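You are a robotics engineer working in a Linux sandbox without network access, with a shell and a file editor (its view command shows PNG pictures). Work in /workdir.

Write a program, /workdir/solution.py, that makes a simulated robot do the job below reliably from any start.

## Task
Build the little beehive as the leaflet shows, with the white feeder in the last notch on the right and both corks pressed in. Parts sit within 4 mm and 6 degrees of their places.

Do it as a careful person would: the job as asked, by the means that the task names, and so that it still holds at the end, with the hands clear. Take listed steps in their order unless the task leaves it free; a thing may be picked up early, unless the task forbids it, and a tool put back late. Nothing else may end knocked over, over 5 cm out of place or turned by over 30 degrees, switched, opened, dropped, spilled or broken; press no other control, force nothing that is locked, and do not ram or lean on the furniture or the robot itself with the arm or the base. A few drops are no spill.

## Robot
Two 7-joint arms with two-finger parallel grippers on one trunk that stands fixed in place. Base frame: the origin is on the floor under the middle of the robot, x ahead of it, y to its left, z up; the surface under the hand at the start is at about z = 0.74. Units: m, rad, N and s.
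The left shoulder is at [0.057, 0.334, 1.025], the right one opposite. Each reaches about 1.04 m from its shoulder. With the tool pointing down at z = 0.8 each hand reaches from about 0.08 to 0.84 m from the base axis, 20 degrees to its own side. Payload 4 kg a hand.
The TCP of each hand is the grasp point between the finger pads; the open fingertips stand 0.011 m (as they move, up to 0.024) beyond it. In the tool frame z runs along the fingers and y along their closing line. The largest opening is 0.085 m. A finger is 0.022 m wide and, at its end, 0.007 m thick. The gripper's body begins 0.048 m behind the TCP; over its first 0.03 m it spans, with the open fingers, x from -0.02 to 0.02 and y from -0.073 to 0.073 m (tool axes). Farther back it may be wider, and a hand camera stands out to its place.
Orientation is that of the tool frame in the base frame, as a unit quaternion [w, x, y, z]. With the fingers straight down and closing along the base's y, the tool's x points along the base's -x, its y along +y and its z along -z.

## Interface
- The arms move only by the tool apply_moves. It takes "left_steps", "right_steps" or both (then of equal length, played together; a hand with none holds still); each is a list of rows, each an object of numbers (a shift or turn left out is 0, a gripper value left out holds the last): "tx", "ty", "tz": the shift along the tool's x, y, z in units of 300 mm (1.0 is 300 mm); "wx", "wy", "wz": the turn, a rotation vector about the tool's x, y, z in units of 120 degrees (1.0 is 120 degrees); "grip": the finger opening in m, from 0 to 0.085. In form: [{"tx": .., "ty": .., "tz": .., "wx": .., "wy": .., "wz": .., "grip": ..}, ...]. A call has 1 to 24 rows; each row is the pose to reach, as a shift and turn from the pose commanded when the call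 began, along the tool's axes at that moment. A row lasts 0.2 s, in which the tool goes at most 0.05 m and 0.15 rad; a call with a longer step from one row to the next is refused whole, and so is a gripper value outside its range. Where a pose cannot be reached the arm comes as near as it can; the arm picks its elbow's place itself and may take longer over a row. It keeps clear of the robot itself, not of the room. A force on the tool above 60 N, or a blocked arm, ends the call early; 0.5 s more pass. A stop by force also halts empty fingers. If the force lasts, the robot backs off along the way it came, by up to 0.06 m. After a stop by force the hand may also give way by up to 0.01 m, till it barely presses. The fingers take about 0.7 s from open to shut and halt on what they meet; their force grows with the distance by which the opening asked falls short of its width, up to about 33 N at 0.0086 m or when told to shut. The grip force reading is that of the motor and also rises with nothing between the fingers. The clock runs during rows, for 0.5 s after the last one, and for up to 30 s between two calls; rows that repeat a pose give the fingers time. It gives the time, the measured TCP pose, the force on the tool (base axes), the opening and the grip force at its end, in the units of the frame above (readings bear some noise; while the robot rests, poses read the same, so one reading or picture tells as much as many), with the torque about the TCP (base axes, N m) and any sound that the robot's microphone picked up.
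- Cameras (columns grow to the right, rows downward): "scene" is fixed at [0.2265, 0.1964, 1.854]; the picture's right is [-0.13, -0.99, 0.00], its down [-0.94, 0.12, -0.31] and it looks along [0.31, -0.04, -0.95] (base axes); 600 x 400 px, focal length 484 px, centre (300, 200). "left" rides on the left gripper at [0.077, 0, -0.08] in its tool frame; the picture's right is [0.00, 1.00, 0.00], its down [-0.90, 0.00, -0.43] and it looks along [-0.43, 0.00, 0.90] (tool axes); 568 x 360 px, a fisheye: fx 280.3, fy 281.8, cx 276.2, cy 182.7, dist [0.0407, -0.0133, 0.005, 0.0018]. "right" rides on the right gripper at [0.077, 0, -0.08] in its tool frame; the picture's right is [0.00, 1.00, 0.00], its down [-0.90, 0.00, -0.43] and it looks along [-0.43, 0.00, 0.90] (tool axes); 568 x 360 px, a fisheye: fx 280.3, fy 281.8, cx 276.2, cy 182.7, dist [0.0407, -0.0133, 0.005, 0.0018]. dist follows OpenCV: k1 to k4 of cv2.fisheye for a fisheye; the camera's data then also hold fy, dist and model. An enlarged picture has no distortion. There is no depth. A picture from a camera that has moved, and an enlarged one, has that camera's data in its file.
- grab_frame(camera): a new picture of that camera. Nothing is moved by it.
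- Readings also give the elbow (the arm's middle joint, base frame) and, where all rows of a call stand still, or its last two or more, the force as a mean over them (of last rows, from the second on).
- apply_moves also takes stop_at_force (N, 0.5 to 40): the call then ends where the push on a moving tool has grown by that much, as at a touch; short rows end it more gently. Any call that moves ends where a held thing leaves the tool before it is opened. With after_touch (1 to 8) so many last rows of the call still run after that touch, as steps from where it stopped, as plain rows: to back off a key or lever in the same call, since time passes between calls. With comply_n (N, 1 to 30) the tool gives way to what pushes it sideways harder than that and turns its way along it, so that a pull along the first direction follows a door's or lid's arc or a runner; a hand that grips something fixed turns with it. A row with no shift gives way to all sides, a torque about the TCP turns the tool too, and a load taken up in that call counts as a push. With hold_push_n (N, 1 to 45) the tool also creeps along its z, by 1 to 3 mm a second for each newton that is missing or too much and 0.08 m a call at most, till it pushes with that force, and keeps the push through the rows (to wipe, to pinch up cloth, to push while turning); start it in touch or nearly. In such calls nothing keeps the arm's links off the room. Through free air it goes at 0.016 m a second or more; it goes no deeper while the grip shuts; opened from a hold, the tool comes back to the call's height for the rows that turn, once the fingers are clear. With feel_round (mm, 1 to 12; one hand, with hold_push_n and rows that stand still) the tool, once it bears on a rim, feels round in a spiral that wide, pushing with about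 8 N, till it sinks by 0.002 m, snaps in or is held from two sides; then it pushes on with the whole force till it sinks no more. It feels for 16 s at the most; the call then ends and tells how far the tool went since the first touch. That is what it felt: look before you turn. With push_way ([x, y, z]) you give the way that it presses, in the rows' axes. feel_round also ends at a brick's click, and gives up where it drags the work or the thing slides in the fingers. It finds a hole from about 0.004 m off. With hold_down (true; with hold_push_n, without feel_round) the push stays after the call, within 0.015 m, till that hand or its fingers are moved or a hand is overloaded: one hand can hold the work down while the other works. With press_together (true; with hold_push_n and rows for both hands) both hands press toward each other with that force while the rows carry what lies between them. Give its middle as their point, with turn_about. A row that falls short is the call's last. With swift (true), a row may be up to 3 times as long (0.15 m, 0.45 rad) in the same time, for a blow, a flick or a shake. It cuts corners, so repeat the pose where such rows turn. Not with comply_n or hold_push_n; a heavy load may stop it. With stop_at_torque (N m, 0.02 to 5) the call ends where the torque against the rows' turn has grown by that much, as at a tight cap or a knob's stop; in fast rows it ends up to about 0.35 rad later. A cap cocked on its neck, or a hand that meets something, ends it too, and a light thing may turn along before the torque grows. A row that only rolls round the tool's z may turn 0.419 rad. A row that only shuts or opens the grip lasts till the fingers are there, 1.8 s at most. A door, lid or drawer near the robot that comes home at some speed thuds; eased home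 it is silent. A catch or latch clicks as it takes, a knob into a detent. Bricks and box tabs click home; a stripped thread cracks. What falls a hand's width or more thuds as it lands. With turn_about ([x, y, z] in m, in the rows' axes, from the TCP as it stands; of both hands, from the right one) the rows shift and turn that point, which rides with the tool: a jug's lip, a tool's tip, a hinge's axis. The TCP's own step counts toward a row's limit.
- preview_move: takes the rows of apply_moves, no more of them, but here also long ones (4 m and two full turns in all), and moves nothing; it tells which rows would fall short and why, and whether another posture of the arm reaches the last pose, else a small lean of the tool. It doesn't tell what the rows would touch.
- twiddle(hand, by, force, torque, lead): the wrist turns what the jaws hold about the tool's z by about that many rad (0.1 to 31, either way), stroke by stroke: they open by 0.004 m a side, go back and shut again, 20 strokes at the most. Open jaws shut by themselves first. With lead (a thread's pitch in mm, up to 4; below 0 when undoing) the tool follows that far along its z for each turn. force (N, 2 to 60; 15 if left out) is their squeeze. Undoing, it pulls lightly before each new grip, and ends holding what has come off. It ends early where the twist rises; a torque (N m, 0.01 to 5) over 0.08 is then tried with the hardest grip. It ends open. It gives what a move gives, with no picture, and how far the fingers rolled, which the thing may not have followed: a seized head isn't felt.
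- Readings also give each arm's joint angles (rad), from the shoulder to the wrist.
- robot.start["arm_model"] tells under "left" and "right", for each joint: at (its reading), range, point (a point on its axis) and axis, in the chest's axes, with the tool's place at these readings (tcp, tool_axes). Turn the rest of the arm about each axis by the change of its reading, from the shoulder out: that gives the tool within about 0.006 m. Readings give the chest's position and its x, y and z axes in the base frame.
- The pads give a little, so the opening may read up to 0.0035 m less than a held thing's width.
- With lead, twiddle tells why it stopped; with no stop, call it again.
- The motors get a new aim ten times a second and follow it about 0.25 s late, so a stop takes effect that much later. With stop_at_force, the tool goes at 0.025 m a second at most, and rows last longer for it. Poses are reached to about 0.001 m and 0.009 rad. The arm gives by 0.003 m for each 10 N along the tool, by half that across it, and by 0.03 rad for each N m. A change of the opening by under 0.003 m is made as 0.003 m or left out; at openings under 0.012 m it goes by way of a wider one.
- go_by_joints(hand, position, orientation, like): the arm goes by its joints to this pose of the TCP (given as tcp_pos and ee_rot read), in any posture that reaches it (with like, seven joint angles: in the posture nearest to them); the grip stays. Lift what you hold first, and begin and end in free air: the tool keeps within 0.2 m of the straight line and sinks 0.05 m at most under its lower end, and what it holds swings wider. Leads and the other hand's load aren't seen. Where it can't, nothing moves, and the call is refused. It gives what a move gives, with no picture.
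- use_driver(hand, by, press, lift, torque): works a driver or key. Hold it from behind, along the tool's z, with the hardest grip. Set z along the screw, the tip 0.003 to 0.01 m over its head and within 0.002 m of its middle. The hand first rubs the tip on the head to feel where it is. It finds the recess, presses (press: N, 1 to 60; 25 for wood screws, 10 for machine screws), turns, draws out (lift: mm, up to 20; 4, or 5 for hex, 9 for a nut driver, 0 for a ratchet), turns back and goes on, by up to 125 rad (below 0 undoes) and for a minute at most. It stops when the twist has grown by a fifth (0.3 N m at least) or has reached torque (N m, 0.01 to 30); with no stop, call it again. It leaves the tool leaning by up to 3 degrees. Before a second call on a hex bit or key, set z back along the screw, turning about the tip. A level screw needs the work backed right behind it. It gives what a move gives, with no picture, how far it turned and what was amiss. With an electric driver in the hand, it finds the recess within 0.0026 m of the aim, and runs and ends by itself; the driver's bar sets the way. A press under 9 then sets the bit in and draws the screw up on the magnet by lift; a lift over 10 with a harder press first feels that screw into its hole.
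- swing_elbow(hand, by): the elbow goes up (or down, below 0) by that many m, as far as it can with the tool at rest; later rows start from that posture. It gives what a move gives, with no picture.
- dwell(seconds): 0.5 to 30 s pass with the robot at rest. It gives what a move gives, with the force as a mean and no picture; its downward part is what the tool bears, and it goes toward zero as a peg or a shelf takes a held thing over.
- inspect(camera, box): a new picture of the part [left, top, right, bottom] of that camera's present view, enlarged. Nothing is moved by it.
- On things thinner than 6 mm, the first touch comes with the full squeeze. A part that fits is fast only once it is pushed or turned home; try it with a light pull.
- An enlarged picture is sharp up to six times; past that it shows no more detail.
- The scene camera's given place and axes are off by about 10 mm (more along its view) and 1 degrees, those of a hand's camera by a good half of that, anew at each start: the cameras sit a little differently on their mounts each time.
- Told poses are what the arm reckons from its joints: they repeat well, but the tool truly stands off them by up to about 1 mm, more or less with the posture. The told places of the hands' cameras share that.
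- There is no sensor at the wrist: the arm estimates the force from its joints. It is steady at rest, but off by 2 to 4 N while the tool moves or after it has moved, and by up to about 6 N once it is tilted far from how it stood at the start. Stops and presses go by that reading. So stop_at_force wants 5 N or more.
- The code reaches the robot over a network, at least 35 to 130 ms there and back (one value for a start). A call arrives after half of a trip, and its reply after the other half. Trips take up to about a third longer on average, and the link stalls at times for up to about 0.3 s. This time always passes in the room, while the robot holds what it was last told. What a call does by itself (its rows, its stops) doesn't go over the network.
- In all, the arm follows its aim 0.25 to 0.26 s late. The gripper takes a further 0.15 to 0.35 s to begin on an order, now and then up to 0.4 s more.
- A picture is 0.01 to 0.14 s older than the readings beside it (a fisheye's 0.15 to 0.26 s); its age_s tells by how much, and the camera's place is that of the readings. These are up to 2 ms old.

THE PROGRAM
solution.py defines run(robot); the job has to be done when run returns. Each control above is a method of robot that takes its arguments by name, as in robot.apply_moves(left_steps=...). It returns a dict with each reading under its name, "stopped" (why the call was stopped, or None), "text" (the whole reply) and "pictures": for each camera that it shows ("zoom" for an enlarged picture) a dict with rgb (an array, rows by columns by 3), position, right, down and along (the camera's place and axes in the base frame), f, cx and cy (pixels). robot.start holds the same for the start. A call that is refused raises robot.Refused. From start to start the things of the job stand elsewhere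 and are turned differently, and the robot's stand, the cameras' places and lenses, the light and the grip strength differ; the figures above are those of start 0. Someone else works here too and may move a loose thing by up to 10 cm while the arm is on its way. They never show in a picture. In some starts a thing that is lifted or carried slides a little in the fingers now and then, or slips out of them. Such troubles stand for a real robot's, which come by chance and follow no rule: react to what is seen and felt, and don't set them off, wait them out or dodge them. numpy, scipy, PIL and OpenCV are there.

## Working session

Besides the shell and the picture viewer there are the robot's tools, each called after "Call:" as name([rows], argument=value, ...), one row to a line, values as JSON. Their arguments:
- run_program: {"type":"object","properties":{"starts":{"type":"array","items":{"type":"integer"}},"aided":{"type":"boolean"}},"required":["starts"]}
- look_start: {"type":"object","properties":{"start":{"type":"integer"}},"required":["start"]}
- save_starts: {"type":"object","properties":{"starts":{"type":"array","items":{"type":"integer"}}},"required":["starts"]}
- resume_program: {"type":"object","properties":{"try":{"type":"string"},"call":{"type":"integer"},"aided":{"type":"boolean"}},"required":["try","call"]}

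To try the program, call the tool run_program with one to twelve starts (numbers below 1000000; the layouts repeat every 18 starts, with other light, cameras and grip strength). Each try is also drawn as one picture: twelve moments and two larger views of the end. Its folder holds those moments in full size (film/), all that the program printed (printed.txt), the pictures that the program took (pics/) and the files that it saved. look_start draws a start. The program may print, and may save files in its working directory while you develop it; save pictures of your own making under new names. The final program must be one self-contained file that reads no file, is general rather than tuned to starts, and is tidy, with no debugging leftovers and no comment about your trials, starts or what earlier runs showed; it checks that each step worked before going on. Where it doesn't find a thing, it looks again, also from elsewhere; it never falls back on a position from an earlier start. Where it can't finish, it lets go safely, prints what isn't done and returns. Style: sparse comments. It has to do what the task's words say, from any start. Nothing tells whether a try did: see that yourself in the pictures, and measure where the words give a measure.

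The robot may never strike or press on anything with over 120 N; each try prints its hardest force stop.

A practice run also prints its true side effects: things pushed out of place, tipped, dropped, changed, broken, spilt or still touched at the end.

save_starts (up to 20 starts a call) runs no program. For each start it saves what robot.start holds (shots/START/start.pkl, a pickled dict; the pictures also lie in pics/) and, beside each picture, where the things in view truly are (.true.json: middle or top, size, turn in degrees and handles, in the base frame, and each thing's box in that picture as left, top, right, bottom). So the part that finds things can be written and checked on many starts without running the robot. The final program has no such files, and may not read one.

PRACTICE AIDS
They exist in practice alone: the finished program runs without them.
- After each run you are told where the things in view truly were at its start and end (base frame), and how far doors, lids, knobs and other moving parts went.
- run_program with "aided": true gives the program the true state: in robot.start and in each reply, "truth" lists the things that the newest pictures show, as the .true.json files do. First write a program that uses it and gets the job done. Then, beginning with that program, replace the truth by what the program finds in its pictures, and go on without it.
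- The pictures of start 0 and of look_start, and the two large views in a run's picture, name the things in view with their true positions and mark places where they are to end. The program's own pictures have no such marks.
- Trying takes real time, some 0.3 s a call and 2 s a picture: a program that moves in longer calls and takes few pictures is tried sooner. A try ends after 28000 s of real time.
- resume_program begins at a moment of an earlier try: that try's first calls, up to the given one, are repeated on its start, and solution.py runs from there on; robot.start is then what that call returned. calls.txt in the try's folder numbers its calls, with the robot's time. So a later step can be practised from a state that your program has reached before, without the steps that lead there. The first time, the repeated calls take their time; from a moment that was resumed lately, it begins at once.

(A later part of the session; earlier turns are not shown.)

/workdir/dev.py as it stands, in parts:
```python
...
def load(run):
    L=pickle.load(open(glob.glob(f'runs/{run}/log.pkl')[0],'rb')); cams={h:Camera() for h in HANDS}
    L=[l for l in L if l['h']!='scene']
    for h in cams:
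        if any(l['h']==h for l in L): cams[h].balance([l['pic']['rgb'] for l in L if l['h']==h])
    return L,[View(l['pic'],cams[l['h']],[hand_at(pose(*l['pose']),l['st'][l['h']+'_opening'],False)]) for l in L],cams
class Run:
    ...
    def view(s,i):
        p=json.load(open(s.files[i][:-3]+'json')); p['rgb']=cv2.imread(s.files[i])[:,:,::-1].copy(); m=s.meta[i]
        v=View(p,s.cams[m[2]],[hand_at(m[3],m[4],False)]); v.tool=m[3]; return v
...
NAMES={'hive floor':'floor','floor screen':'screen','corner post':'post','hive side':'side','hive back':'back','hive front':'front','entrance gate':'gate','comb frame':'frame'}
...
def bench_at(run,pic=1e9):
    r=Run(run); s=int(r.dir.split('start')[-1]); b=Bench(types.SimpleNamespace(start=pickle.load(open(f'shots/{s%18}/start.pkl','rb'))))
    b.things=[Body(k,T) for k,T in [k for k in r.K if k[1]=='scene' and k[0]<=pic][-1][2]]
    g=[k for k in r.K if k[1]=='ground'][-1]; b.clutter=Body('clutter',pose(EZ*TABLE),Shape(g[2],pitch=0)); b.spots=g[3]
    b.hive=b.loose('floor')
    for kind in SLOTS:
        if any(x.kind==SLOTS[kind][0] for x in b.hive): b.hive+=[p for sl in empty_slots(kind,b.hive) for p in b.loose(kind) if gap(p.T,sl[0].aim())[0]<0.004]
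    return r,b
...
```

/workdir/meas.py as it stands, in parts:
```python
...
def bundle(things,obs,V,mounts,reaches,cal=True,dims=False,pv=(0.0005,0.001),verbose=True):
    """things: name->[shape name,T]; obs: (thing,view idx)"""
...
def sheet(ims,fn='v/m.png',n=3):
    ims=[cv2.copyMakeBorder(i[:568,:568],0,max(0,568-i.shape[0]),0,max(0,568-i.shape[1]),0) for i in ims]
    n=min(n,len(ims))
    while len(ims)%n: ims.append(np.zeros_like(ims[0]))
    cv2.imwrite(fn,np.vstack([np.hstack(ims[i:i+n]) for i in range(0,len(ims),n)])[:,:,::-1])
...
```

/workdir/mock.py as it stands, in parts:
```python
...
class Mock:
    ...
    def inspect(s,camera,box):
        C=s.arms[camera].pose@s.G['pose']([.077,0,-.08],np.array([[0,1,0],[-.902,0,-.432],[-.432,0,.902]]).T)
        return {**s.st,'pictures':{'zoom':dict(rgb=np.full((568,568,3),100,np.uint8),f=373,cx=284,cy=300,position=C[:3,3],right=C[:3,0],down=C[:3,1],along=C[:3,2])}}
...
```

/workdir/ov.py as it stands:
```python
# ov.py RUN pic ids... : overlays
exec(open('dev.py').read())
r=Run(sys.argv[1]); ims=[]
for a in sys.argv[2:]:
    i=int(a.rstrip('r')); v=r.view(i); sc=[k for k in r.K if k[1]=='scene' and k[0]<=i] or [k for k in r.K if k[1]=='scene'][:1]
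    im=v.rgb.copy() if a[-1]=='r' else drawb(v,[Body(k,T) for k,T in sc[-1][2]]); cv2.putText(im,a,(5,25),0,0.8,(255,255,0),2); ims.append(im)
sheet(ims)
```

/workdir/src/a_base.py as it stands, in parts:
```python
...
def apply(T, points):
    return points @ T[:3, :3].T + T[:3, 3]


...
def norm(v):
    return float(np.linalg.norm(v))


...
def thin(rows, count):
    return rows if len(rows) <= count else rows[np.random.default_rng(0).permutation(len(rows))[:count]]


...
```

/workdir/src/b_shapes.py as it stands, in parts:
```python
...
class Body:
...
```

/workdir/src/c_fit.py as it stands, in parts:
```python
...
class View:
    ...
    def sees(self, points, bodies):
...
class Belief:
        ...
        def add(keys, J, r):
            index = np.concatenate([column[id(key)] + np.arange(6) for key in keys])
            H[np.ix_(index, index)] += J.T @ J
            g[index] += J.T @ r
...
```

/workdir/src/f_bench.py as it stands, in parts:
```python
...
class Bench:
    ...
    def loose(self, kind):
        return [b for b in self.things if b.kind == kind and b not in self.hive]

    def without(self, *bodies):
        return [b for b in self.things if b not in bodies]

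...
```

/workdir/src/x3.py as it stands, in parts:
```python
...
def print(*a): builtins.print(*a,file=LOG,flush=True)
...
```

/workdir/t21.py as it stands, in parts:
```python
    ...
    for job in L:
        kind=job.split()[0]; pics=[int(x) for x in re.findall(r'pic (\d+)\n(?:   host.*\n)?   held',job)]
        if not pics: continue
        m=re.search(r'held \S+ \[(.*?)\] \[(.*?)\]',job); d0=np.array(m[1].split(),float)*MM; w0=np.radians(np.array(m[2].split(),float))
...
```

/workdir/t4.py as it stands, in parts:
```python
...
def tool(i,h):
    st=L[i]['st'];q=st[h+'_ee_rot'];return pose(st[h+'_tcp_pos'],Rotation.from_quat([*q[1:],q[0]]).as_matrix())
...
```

View /workdir/runs/015_start9/film.png

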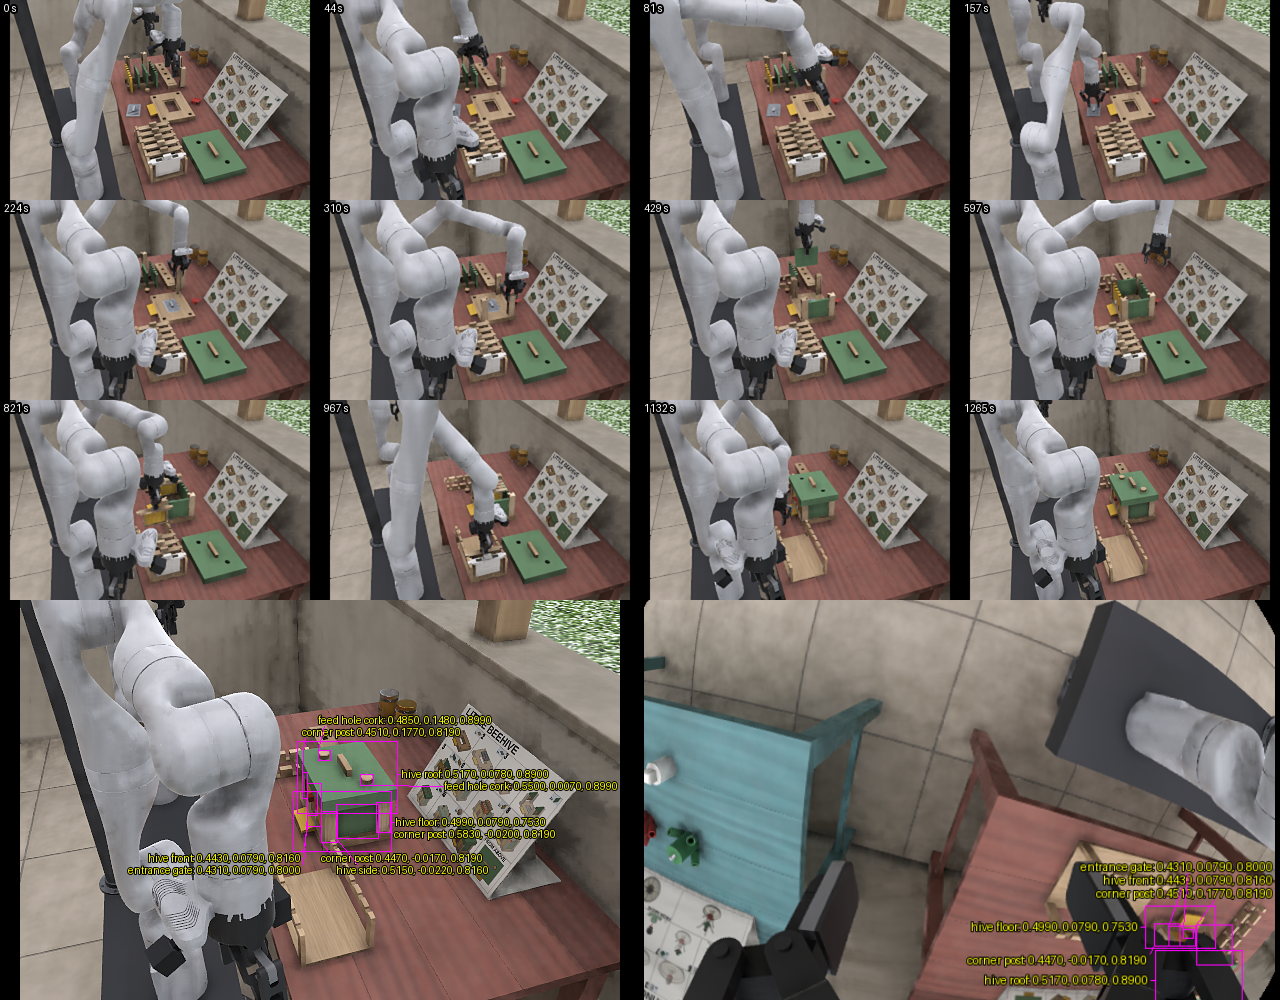

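```bash
cd /workdir; cat > t22.py <<'EOF'
exec(open('dev.py').read())
r=Run('015_start9'); last={}
for k in r.meta:
    T=k[5]
    if isinstance(T,dict): T=[t for v in T.values() for t in (v['things'] if isinstance(v,dict) else v)]
    for t in T or []:
        if any(n in t['name'] for n in('roof','cork','feeder')):
            key=(t['name'],tuple(np.round(t['centre'][:2],1)))
            s=(t['centre'][2],t.get('size'))
            if last.get(key)!=s: print(k[0],{a:b for a,b in t.items() if a in('name','centre','size')}); last[key]=s
EOF
timeout 100 python3 t22.py | cut -c1-130 | grep -v feeder | head -50; awk '/^JOB cork/{n++} n==1' runs/015_start9/log.txt | cut -c1-130 | tail -32
```

```text
   #694 pic 216
   host 0.78 [ 0.1 -0.1 -0. ] [-0.  0. -0.]
   held 0.7 [ 0.3 -0.2  0.3] [ 0.  0. -0.] off [ 0.4  0.3 20.4] [-0.2  0.1  0.2]
   #695 1152s/1440 l move stop_at_f=7.0 [548.9  11.3 937.2] F [ 0.  -0.7 -0.2] o 0.0295
   #696 pic 217
   host 0.78 [ 0.  -0.  -0.3] [-0.  0.  0.]
   held 0.77 [ 0.   0.1 -0.1] [-0. -0.  0.] off [ 0.1 -0.8 14.1] [-0.3  0.1  0.2]
   #697 1154s/1443 l move stop_at_f=7.0 [549.6  12.3 936.2] F [ 0.4 -0.1 -0.3] o 0.0295
   #698 pic 218
   host 0.8 [-0.1  0.1 -0.1] [ 0. -0.  0.]
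   held 0.72 [-0.5  0.2  0.1] [0.1 0.1 0. ] off [ 0.5  0.3 13.4] [-0.2  0.1  0.2]
   #699 1155s/1445 l move stop_at_f=7.0 [549.5  12.3 936.1] F [ 0.5  0.  -0.5] o 0.0295
   #700 pic 219
   host 0.78 [0.  0.  0.1] [0. 0. 0.]
   held 0.74 [0.1 0.  0. ] [-0. -0. -0.] off [ 0.4  0.3 13.2] [-0.2  0.1  0.2]
   #701 1160s/1457 l move stop_at_f=32.0 [549.1  10.6 922. ] F [-4.7  2.5 20.6] o 0.0295
   #702 pic 220
SLID cork [ 0.1  0.1 -3.9] [-0.  -1.2 -0. ]
   host 0.83 [ 1.1 -0.2 -0.6] [ 0.  -0.   0.1]
   held 0.71 [-0.4  1.1  3.5] [1.1 0.6 0. ] off [-1.1 -0.2  3.2] [ 0.8  0.1 -0.1]
   #703 1162s/1462 l grip 0.054 [549.9  10.5 921.9] F [-0.4 -0.5 -0.3] o 0.0545
   #704 1164s/1465 l move stop_at_f=10 [545.7  18.8 936.3] F [ 0.6 -1.  -1.9] o 0.0545
   #705 1165s/1465 l move [ 538.1   31.2 1007.9] F [ 0.8 -1.2 -0.4] o 0.0545
   #706 1166s/1466 l grip 0.085 [ 538.1   31.1 1008.4] F [0.5 0.3 0.1] o 0.0852
   #707 1168s/1467 l grip 0.000 [ 538.1   31.1 1008.4] F [0.5 0.5 0.1] o 0.0
   #708 1168s/1468 l move [553.    5.4 950.1] F [-0.4  0.   0.4] o 0.0
   #709 1172s/1475 l move stop_at_f=32.0 [553.7   5.9 936.2] F [-4.4  4.1 24.9] o 0.0
pressed [ 0.974 -0.643  3.781]
   #710 1174s/1477 l move [537.   31.2 990.7] F [-0.5 -0.4 -1.3] o 0.0
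   #711 1175s/1478 l grip 0.085 [537.7  31.3 991.2] F [ 0.5 -0.1 -0.4] o 0.0847
   #712 pic 221
SITS cork 1.8 0.0 1175.2 [0.5]
```

```bash
cd /workdir; cat > t22.py <<'EOF'
exec(open('dev.py').read())
r=Run('015_start9'); print(sum(k[5] is not None for k in r.meta),len(r.meta)); print(str(r.meta[221][5])[:600])
for f in glob.glob('shots/*/pics/*.true.json'):
    for t in json.load(open(f))['things']:
        if any(n in t['name'] for n in('roof','cork')): print(f,{a:b for a,b in t.items() if a!='box'})
EOF
timeout 100 python3 t22.py | cut -c1-600 | head -12; timeout 100 python3 ov.py 015_start9 219 220 221 221r
```

```text
236 236
[{'name': 'hive floor', 'centre': [0.499, 0.079, 0.753], 'size': [0.236, 0.214, 0.026], 'yaw': -91.0, 'tilt': 0, 'foot_top_z': [0.74, 0.766]}, {'name': 'floor screen', 'centre': [0.517, 0.079, 0.768], 'size': [0.11, 0.07, 0.017], 'yaw': -91.0, 'tilt': 0, 'foot_top_z': [0.76, 0.777]}, {'name': 'corner post', 'centre': [0.447, -0.017, 0.819], 'size': [0.03, 0.03, 0.134], 'yaw': -1.0, 'tilt': 0, 'foot_top_z': [0.752, 0.886]}, {'name': 'corner post', 'centre': [0.583, -0.02, 0.819], 'size': [0.03, 0.03, 0.134], 'yaw': 89.0, 'tilt': 0, 'foot_top_z': [0.752, 0.886]}, {'name': 'corner post', 'centre'
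```

View /workdir/v/m.png

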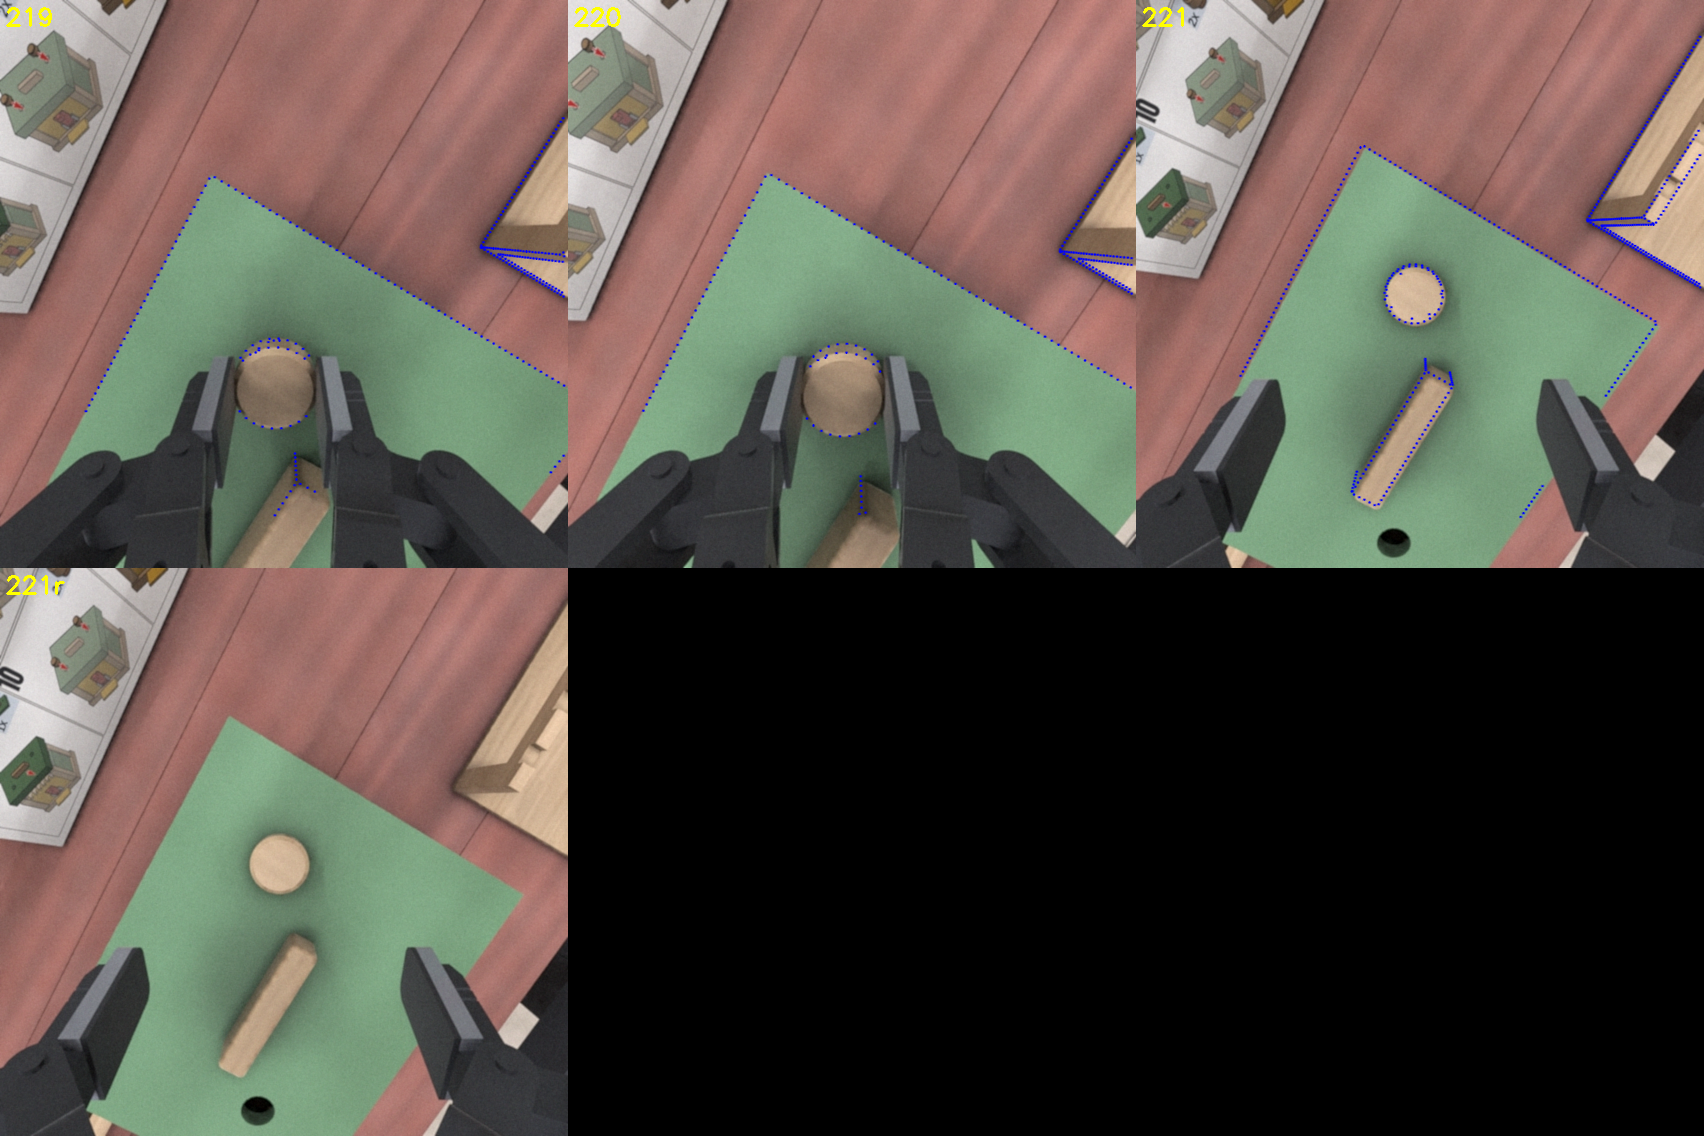

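```bash
cd /workdir; cat > t22.py <<'EOF'
exec(open('dev.py').read())
for run in ('015_start9','015_start1','015_start0','015_start3'):
  r=Run(run); seen=set()
  for k in r.meta:
    for t in k[5]:
        if any(n in t['name'] for n in('roof','cork','feeder')):
            s=(t['name'],tuple(t['size']),tuple(t['foot_top_z']),t['tilt'])
            if s not in seen and (t['foot_top_z'][0]<.895): print(run,k[0],*s,t['centre'])
            seen.add(s)
print({t['name']:t['size'] for k in r.meta for t in k[5]})
EOF
timeout 100 python3 t22.py | cut -c1-900 | head -40
```

```text
{'hive floor': [0.236, 0.214, 0.026], 'floor screen': [0.11, 0.07, 0.017], 'corner post': [0.03, 0.03, 0.134], 'hive front': [0.177, 0.018, 0.1], 'hive back': [0.177, 0.012, 0.1], 'hive side': [0.119, 0.012, 0.1], 'entrance gate': [0.045, 0.018, 0.068], 'comb frame': [0.022, 0.154, 0.097]}
```

```bash
cd /workdir; cat > solution.py <<'EOF'
def run(robot):
    f=open("log.txt","w")
    def show(tag,r):
        print(tag,len(r.get("truth",[])),[t for t in r.get("truth",[]) if any(n in t["name"] for n in("roof","cork","feeder"))],file=f,flush=True)
    show("start",robot.start)
    for c in("right","left","scene"): show(c,robot.grab_frame(camera=c))
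    for c in("left","right","scene"): show(c,robot.inspect(camera=c,box=[0,0,40,40]))
    show("z",robot.inspect(camera="scene",box=[380,100,560,260]))
    raise SystemExit
EOF
tail -3 runs/015_start9/calls.txt; grep -n "^JOB roof" -A1 runs/015_start9/log.txt | cut -c1-80
```

```text
758 1259.1 s inspect
759 1262.1 s go_by_joints
760 1265.1 s go_by_joints
971:JOB roof [ 0.573 -0.299  0.767] to floor right 1.2 0.016 [0. 0.]
972-   #637 1055s/1337 r jgo [ 517.3   77.7 1018.2] F [-0.1 -0.7  0.1] o 0.0852 
```

Call:
run_program(starts=[9], aided=true)

```text
start 9: the program ran to its end; ended at 0 s after 7 calls; force stops 0; side effects: none; picture: runs/016_start9/film.png
truly, at the start (base frame, m): hive floor middle [0.499, 0.079, 0.753], turned -91.0 degrees; floor screen middle [0.322, 0.126, 0.748], turned -108.0 degrees; corner post middle [0.477, 0.519, 0.807], turned 112.0 degrees; corner post middle [0.645, 0.264, 0.807], turned 89.0 degrees; corner post middle [0.365, 0.496, 0.807], turned -89.0 degrees; corner post middle [0.672, 0.399, 0.807], turned -140.0 degrees; hive front middle [0.345, 0.374, 0.796], turned -91.0 degrees; hive back middle [0.498, 0.37, 0.796], turned -91.0 degrees; hive side middle [0.398, 0.372, 0.796], turned -91.0 degrees; hive side middle [0.448, 0.371, 0.796], turned -91.0 degrees; entrance gate middle [0.669, 0.104, 0.743], turned -40.0 degrees; comb frame middle [0.357, -0.131, 0.804], turned -89.0 degrees; comb frame middle [0.358, -0.171, 0.804], turned -89.0 degrees; comb frame middle [0.358, -0.211, 0.804], turned -89.0 degrees; comb frame middle [0.359, -0.251, 0.804], turned -89.0 degrees; comb frame middle [0.359, -0.291, 0.804], turned -89.0 degrees
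truly, at the end (base frame, m): hive floor middle [0.499, 0.079, 0.753], turned -91.0 degrees; floor screen middle [0.322, 0.126, 0.748], turned -108.0 degrees; corner post middle [0.477, 0.519, 0.807], turned 112.0 degrees; corner post middle [0.645, 0.264, 0.807], turned 89.0 degrees; corner post middle [0.365, 0.496, 0.807], turned -89.0 degrees; corner post middle [0.672, 0.399, 0.807], turned -140.0 degrees; hive front middle [0.345, 0.374, 0.796], turned -91.0 degrees; hive back middle [0.498, 0.37, 0.796], turned -91.0 degrees; hive side middle [0.398, 0.372, 0.796], turned -91.0 degrees; hive side middle [0.448, 0.371, 0.796], turned -91.0 degrees; entrance gate middle [0.669, 0.104, 0.743], turned -40.0 degrees; comb frame middle [0.357, -0.131, 0.804], turned -89.0 degrees; comb frame middle [0.358, -0.171, 0.804], turned -89.0 degrees; comb frame middle [0.358, -0.211, 0.804], turned -89.0 degrees; comb frame middle [0.359, -0.251, 0.804], turned -89.0 degrees; comb frame middle [0.359, -0.291, 0.804], turned -89.0 degrees
```

```bash
cd /workdir; cat $(ls -d runs/* | tail -1)/log.txt | cut -c1-700
```

```text
start 16 []
right 16 []
left 16 []
scene 16 []
left 16 []
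right 16 []
scene 16 []
z 16 []
```

```bash
cd /workdir; for s in 9 1 3; do awk '/^JOB roof/{n=1} /^JOB cork/{n=0} n==1' runs/015_start$s/log.txt | cut -c1-120 | grep -v -E ' pic ' | grep -E -B1 'grip 0.000|STOP|SITS|hive' | grep -v '^--' | head -12; done; awk '/^JOB roof/{n=1} /^JOB cork/{n=0} n==1' runs/015_start9/log.txt | grep -A24 'grip 0.000' | cut -c1-120 | grep -v ' pic '; sed -n '/def bundle/,/def rests/p' meas.py
```

```text
   #637 1055s/1337 r jgo [ 517.3   77.7 1018.2] F [-0.1 -0.7  0.1] o 0.0852 q [ 0.74  0.79  0.03  0.76 -0.02  1.59 -2.3 
hive 0.722066911118897 [ 0.6 -0.2 -0. ] [-0.2 -0.1  0.1]
   #647 1069s/1349 r move stop_at_f=7.0 [ 572.5 -298.6  800.8] F [ 1.5 -1.2  1.6] o 0.0401
   #648 1070s/1350 r grip 0.000 [ 572.4 -298.6  800.7] F [ 1.6 -1.   1.8] o 0.0161
   held 0.77 [-0.1 -0.1  0.2] [-0.  -0.1 -0. ] off [0.2 0.  5.6] [-0.1  0.1  0.1]
   #668 1093s/1381 r move stop_at_f=7.0 [517.2  78.1 922.7] F [ 1.2 -1.1  0.1] o 0.0161 STOP stopped in row 6 (right han
   #673 1099s/1388 r grip 0.085 [ 517.1   77.3 1012.5] F [-0.8  0.7  0.2] o 0.0852
SITS roof 0.9 0.5 1099.3 [0.89]
   #649 1069s/1340 r jgo [ 571.3   85.7 1019.7] F [-0.6  1.1 -0.3] o 0.0848 q [ 0.58  0.78  0.02  0.8  -0.24  1.42 -2.13
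hive 0.6820163333175835 [-0.3 -1.5  0.3] [-0.5 -0.1  0.1]
   #659 1083s/1352 r move stop_at_f=7.0 [ 629.2 -207.3  803. ] F [-0.8  0.1  2.2] o 0.0403
   #660 1084s/1353 r grip 0.000 [ 629.  -207.3  803.1] F [-1.3  0.1  3.5] o 0.0161
   #679 1108s/1384 r grip 0.085 [ 569.7   73.3 1011.9] F [-1.2  1.   0.4] o 0.0853
SITS roof 0.7 0.4 1108.5 [0.91]
   #644 1081s/1321 r jgo [ 576.8  -30.1 1017.7] F [ 0.6  2.  -1.1] o 0.0853 q [ 0.54  0.74  0.04  0.86 -0.03  1.54 -2.05
hive 0.6788780808393989 [-0.6 -1.2  0.3] [-0.4 -0.   0.1]
   #654 1095s/1334 r move stop_at_f=7.0 [ 632.7 -346.8  800.5] F [ 0.5  3.4 -0.8] o 0.0401
   #655 1096s/1335 r grip 0.000 [ 632.8 -346.7  800.6] F [ 0.3  2.8 -0.3] o 0.016
   held 0.72 [-0.2  0.5  0.2] [0. 0. 0.] off [0.2 0.8 4.8] [0.1 0.1 0. ]
   #669 1115s/1360 r move stop_at_f=7.0 [576.7 -29.8 923. ] F [-0.1  3.5 -1.6] o 0.016 STOP stopped in row 6 (right hand
   #674 1121s/1366 r grip 0.085 [ 575.7  -27.8 1012.6] F [ 0.9  2.  -1.9] o 0.0847
SITS roof 0.7 0.4 1120.6 [0.89]
   #648 1070s/1350 r grip 0.000 [ 572.4 -298.6  800.7] F [ 1.6 -1.   1.8] o 0.0161
   #649 1073s/1352 r move stop_at_f=12 [ 572.5 -298.4  846.5] F [ 0.5 -0.4 -4.4] o 0.0161
   #650 1075s/1355 r move [ 572.6 -298.5 1007. ] F [-0.3 -0.8 -3.3] o 0.0161
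   #651 1078s/1357 r jgo [ 517.2   78.1 1012.4] F [ 0.3 -0.5 -3.3] o 0.0161 q [ 0.73  0.79 -0.    0.77  0.    1.58 -2.31
   #652 1079s/1358 r move [516.8  78.  978.1] F [ 0.5  0.1 -3. ] o 0.0161
   held 0.74 [-0.1 -0.2  0. ] [-0.2  0.1 -0.1] off [-0.4 -0.1 56.4] [-0.2  0.  -0.3]
   #654 1081s/1361 r move stop_at_f=7.0 [517.1  78.2 956.6] F [-0.1  0.  -2. ] o 0.0161
   held 0.72 [ 0.1  0.3 -0.2] [ 0.1 -0.  -0. ] off [ 0.   0.4 34.7] [-0.1  0.  -0.3]
   #656 1083s/1364 r move stop_at_f=7.0 [516.9  77.2 950.6] F [ 1.   0.8 -3.2] o 0.0161
   held 0.74 [0.1 0.1 1. ] [ 0.2 -0.  -0. ] off [-0.1 -0.6 29.7] [-0.  -0.   0.2]
   #658 1084s/1366 r move stop_at_f=7.0 [517.2  78.5 949.6] F [ 0.2  0.2 -2.3] o 0.0161
   held 0.74 [-0.  -0.4 -0.1] [-0.  0.  0.] off [ 0.2  0.3 28.6] [-0.1  0.   0.2]
   #660 1085s/1368 r move stop_at_f=7.0 [517.3  78.5 950.1] F [ 0.1  0.1 -2.2] o 0.0161
   held 0.74 [-0.1  0.1 -0.5] [ 0. -0. -0.] off [ 0.2  0.4 28.6] [-0.1 -0.   0.2]
   #662 1086s/1371 r move stop_at_f=7.0 [517.3  78.5 950. ] F [ 0.3  0.1 -1.9] o 0.0161
   held 0.73 [-0.  -0.1  0.1] [-0.   0.1 -0.1] off [ 0.2  0.4 28.6] [-0.  -0.  -0.3]
   #664 1089s/1374 r move stop_at_f=7.0 [517.2  78.  939.9] F [-0.2 -0.3 -0.4] o 0.0161
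   held 0.73 [ 0.1  0.1 -0.2] [-0. -0. -0.] off [ 0.2  0.  18.3] [-0.1 -0.  -0.3]
def bundle(things,obs,V,mounts,reaches,cal=True,dims=False,pv=(0.0005,0.001),verbose=True):
    """things: name->[shape name,T]; obs: (thing,view idx)"""
    names=list(things); cams=list(mounts); vs=sorted({v for _,v in obs})
    for v in vs:
        if not hasattr(V[v],'told0'): V[v].told0=V[v].told.copy()
    for it,reach in enumerate(reaches):
        cols={}; 
        def col(k,n=1):
            if k not in cols: cols[k]=sum(c[1] for c in cols.values()),n
            return cols[k][0]
        rows=[]
        for t,vi in obs:
            v=V[vi]; sh=SHAPES[things[t][0]]; T=things[t][1]
            P=apply(T,sh.edge); W=sh.way@T[:3,:3].T
            m=v.edges_of(Body(*things[t]),[Body(*x) for k,x in things.items() if k!=t])
            if len(m)<5: continue
            P=P[m];W=W[m]
            C=v.T; c=apply(inv(C),P); rpx=max(2,reach*MM*v.f/np.median(c[:,2]))
            n,off,st=v.find_edges(P,W,rpx)
            g=np.c_[n,-(n*c[:,:2]).sum(1)/c[:,2]]*(v.f/c[:,2:]); gw=g@C[:3,:3].T
            w=np.minimum(st/15,1)/(1+(off/(rpx*0.3))**2)/max(0.5,rpx*.3)**2/8
            blocks=[(col(('t',t),6),np.c_[gw,np.cross(P-T[:3,3],gw)]),(col(('v',vi),6),-np.c_[g,np.cross(c,g)])]
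            if cal: blocks.append((col(('c',v.camera),6),-np.c_[g,np.cross(c,g)]))
            if dims and it>=len(reaches)-2:
                gl=gw@T[:3,:3]; E=sh.edge[m]; Wl=sh.way[m]
                for a in range(3):
                    for val in np.unique(np.r_[sh.lo[:,a],sh.hi[:,a]].round(6)):
                        k=(np.abs(E[:,a]-val)<1e-6)&(np.abs(Wl[:,a])<1e-6)
                        if k.any(): blocks.append((col(('d',things[t][0],a,round(val*1000,2))),(gl[:,a]*k)[:,None]))
            rows.append((blocks,off,w,st))
        N=sum(c[1] for c in cols.values()); H=np.zeros((N,N)); b=np.zeros(N)
        for blocks,off,w,st in rows:
            idx=np.concatenate([np.arange(c,c+J.shape[1]) for c,J in blocks]); J=np.hstack([J for c,J in blocks])
            H[np.ix_(idx,idx)]+=J.T@(J*w[:,None]); b[idx]+=J.T@(w*off)
        for k,(c,n) in cols.items():
            e=np.zeros(n)
            if k[0]=='t':
                T=things[k[1]][1]; s=np.array([.02,.02,.02,.1,.1,.1])
                if k[1] in FLAT: s[2:5]=1e-5; e[2]=FLAT[k[1]]-T[2,3]
            if k[0]=='v': s=np.repeat(pv,3); D=inv(V[k[1]].told)@V[k[1]].told0; e=np.r_[D[:3,3],rotvec(D)]
            if k[0]=='c': s=np.repeat([.02,.03],3)
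            if k[0]=='d': s=np.array([.002])
            H[c:c+n,c:c+n]+=np.diag(1/s**2); b[c:c+n]+=e/s**2
        x=np.linalg.solve(H,b); D={}
        for k,(c,n) in cols.items():
            d=x[c:c+n]
            if k[0]=='t': things[k[1]][1]=nudged(things[k[1]][1],d,things[k[1]][1][:3,3])
            if k[0]=='v': V[k[1]].told=V[k[1]].told@pose(d[:3],rot(d[3:]))
            if k[0]=='c': k[1].mount=k[1].mount@pose(d[:3],rot(d[3:]))
            if k[0]=='d' and H[c,c]>1/0.0004**2: D.setdefault((k[1],'xyz'[k[2]]),[]).append((k[3],k[3]+d[0]*1000))
    if verbose:
        o=np.concatenate([r[1][r[3]>8] for r in rows]); print('med resid px',np.median(np.abs(o)))
        for k in sorted(D): print(*k,' '.join(f'{a:g}>{b:.2f}' for a,b in sorted(D[k])))
def draw(v,things):
    im=v.rgb.copy()
    for s,T in things.values():
        P=apply(T,SHAPES[s].edge); m=v.sees(P,[Body(s,TT) for s,TT in things.values()])
        for u in v.project(P[m]): cv2.circle(im,tuple((u*16).round().astype(int)),10,(0,0,255),-1,cv2.LINE_AA,4)
    return im
def sheet(ims,fn='v/m.png',n=3):
    ims=[cv2.copyMakeBorder(i[:568,:568],0,max(0,568-i.shape[0]),0,max(0,568-i.shape[1]),0) for i in ims]
    n=min(n,len(ims))
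    while len(ims)%n: ims.append(np.zeros_like(ims[0]))
    cv2.imwrite(fn,np.vstack([np.hstack(ims[i:i+n]) for i in range(0,len(ims),n)])[:,:,::-1])
def onplane(v,uv,z):
    d=v.T[:3,:3]@np.r_[(np.array(uv)-v.centre)/v.f,1]; return v.T[:3,3]+d*(z-v.T[2,3])/d[2]
def tri(*a):
    A=np.zeros((3,3));b=np.zeros(3)
    for v,uv in a:
        d=unit(v.T[:3,:3]@np.r_[(np.array(uv)-v.centre)/v.f,1]); M=np.eye(3)-np.outer(d,d);A+=M;b+=M@v.T[:3,3]
    return np.linalg.solve(A,b)
def show(T): return f"{T[:3,3]*1000} {np.degrees(Rotation.from_matrix(T[:3,:3]).as_euler('ZYX'))}"
FLAT={'floor':.74,'screen':.74,'roof':.74}

def rests(kind,Rs,zs=(0,)):
```

```bash
cd /workdir; cat > t22.py <<'EOF'
exec(open('dev.py').read())
import re
FLAT={'floor':.74,'roof':.74}
for run in ('015_start9','015_start1','015_start3'):
    r,b=bench_at(run,22); L=open(r.dir+'/log.txt').read(); job=L[L.index('JOB roof'):]; pics=[int(x) for x in re.findall(r'pic (\d+)\nspot roof',job)]
    roof=b.loose('roof')[0]; V=[r.view(i) for i in [*range(13,22),*pics]]
    th={'roof':['roof',roof.T]}; obs=[('roof',i) for i,v in enumerate(V) if v.sees(apply(roof.T,thin(roof.shape.face,50)),b.without(roof)).mean()>.5]
    print(run,len(obs)); bundle(th,obs,V,{},(3,2,2,2,2),cal=False,dims=True,pv=(.001,.003))
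r,b=bench_at('015_start9'); ims=[]
for i in range(222,236,3): ims.append(r.view(i).rgb)
sheet(ims)
EOF
timeout 200 python3 t22.py | cut -c1-200
```

```text
015_start9 6
med resid px 0.34295228123664856
roof x -122>-121.84 40>39.75 122>121.75
roof y -93>-92.81 -8>-7.69 8>7.96 93>92.89
roof z 34>33.55 54>54.28
015_start1 5
med resid px 0.3342236876487732
roof x -122>-121.71 122>121.70
roof y -93>-93.10 -8>-8.18 8>7.58 93>92.30
roof z 34>33.96
015_start3 5
med resid px 0.40171876549720764
roof x -122>-121.84 122>121.79
roof y -93>-92.96 -8>-7.83 8>7.85 93>92.71
roof z 34>33.41
```

View /workdir/v/m.png

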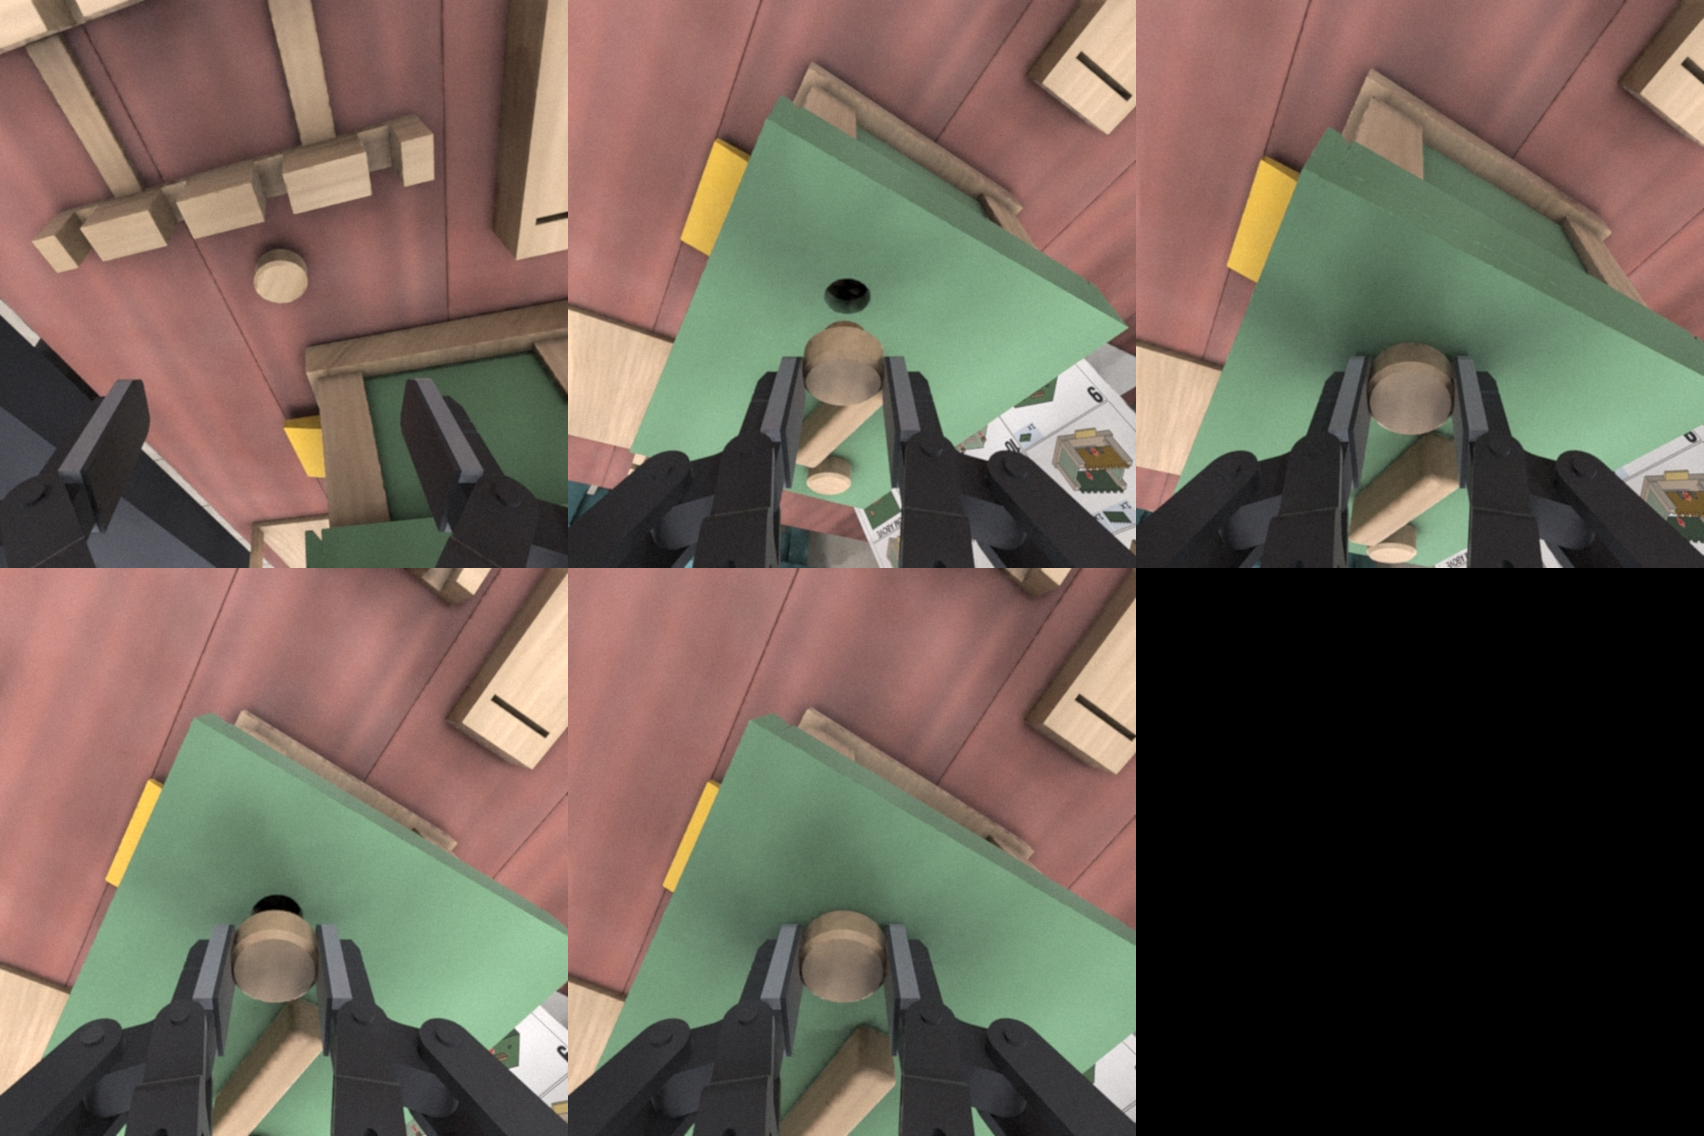

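```bash
cd /workdir; grep '^JOB gate' runs/015_start0/log.txt; awk '/^JOB gate/{n++} n==2' runs/015_start0/log.txt | cut -c1-125 | grep -A42 'grip 0.000' | grep -v host
```

```text
JOB gate [ 0.657 -0.063  0.749] to table right 5.4 0.0178 [ 9. 10.]
JOB gate [0.452 0.21  0.749] to front left 3.2 0.0178 [40. 50.]
JOB gate [0.608 0.222 0.757] to table left 5.0 0.0178 [25. 10.]
JOB gate [0.42  0.114 0.749] to front left 3.1 0.0178 [40. 50.]
JOB gate [0.605 0.243 0.748] to table left 5.4 0.0178 [ 9. 10.]
JOB gate [0.452 0.21  0.749] to front left 3.2 0.0178 [40. 50.]
   #394 734s/989 l grip 0.000 [456.1 245.7 769.8] F [ 0.1 -0.9  0.4] o 0.018
   #395 737s/992 l move stop_at_f=12 [456.3 245.5 823.1] F [ 0.2 -0.7 -0.2] o 0.018
   #396 740s/998 l move [455.2 245.4 983. ] F [-0.2 -1.9 -0.5] o 0.018
   #397 751s/1010 l jgo [ 606.8  189.  1010. ] F [-0.7 -1.5 -0.1] o 0.018 q [-0.2   0.7  -0.04  1.33 -0.86  1.39  2.01]
   #398 752s/1011 l move [606.5 189.2 900.4] F [ 0.1 -1.5  0. ] o 0.018
   #399 pic 129
SLID gate [-8.2  0.  11.4] [-0.1 14.3  0.1]
   held 0.74 [  0.2 -19.7  -3.7] [-14.3  -0.2  -0.1] off [-0.7 -0.6 61.5] [-14.3  -0.1  -0.3]
   #400 754s/1014 l move stop_at_f=7.0 [606.8 189.3 914.6] F [-1.1 -1.   0.4] o 0.018
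   #401 pic 130
   held 0.78 [0.1 0.1 0.4] [ 0.  -0.  -0.1] off [ 0.  19.5 65.7] [ 0.3 -0.1  0.1]
   #402 757s/1018 l move stop_at_f=7.0 [606.9 174.6 894.2] F [ 0.1 -0.9 -0.2] o 0.018
   #403 pic 131
   held 0.76 [-0.   0.5 -0.2] [0. 0. 0.] off [-0.   4.7 45.1] [ 0.1 -0.   0. ]
   #404 758s/1021 l move stop_at_f=7.0 [606.3 169.8 885.8] F [-0.1 -0.9  0.2] o 0.018
   #405 pic 132
   held 0.76 [-0.2  0.  -0.1] [ 0.  0. -0.] off [-1.  -0.4 37.1] [-0.  -0.1  0. ]
   #406 760s/1024 l move stop_at_f=7.0 [607.7 169.8 885.3] F [-0.2 -0.9  0.4] o 0.018
   #407 pic 133
   held 0.75 [ 0.2 -0.1  0.1] [-0. -0.  0.] off [ 0.7 -0.4 36.6] [-0.  0.  0.]
   #408 761s/1027 l move stop_at_f=7.0 [606.4 169.9 886.4] F [-1.  -1.4  0.6] o 0.018
   #409 pic 134
SLID gate [ 1.7 -0.2 -3.1] [-0.1 -0.6  0.1]
   held 0.75 [-0.   0.8  2.9] [ 0.5  0.  -0. ] off [-0.4  0.3 40.8] [ 0.5 -0.1 -0. ]
   #410 762s/1030 l move stop_at_f=7.0 [606.6 169.8 882.1] F [-0.7 -1.7  0.3] o 0.018
   #411 pic 135
   held 0.78 [ 0.  -0.1 -0.1] [ 0.1 -0.  -0. ] off [-0.5 -0.5 36.5] [ 0.   0.1 -0.1]
   #412 765s/1034 l move stop_at_f=7.0 [607.  170.  871.1] F [-0.2 -0.6  0.8] o 0.018
   #413 pic 136
   held 0.78 [-0.  -0.3  0.1] [-0.  0.  0.] off [-0.2 -0.5 25.7] [-0.   0.1 -0.1]
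   #414 767s/1038 l move stop_at_f=7.0 [606.9 169.8 850.3] F [-0.9 -0.3  0. ] o 0.018
   #415 pic 137
   held 0.61 [-0.  -0.1  0.3] [-0.1 -0.   0. ] off [-0.5 -0.9  5.4] [-0.2  0.2  0.1]
   #416 770s/1043 l move stop_at_f=7.0 [607.3 169.9 841.5] F [-0.2 -1.9  0.5] o 0.018
```

```bash
cd /workdir; timeout 100 python3 ov.py 015_start0 128 129 135 135r 137r 139r; cat > tt.py <<'EOF'
# tt.py RUN kind pics: estimate vs truth
exec(open('dev.py').read())
r=Run(sys.argv[1]); kind=sys.argv[2]
for p in map(int,sys.argv[3:]):
    sc=[k for k in r.K if k[1]=='scene' and k[0]<=p][-1][2]; tool=r.meta[p][3]
    b=min([Body(k,T) for k,T in sc if k==kind],key=lambda b:norm(b.middle-tool[:3,3]))
    t=min([t for t in r.meta[p][5] if NAMES.get(t['name'])==kind],key=lambda t:norm(b.middle-t['centre']))
    print(p,'est',(b.middle*1000).round(1),'tilt',np.degrees(np.arccos(b.T[2,2])).round(1),'| true',t['centre'],t['yaw'],t['tilt'])
EOF
timeout 100 python3 tt.py 015_start0 gate 128 129 130 135 137 138 139
```

```text
128 est [454.9 209.9 747.3] tilt 89.9 | true [0.452, 0.211, 0.749] -2.0 90
129 est [606.8 154.9 857.7] tilt 14.6 | true [0.604, 0.167, 0.866] 180.0 1
130 est [607.5 166.9 865.1] tilt 0.2 | true [0.605, 0.176, 0.876] -179.0 14
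135 est [607.1 147.4 835.7] tilt 0.1 | true [0.604, 0.156, 0.844] -179.0 14
137 est [607.4 147.1 804.3] tilt 0.3 | true [0.605, 0.156, 0.812] -179.0 14
138 est [607.9 147.4 795.2] tilt 0.2 | true [0.605, 0.156, 0.803] -179.0 14
139 est [607.9 147.4 795.2] tilt 0.2 | true [0.606, 0.225, 0.758] -165.0 75
```

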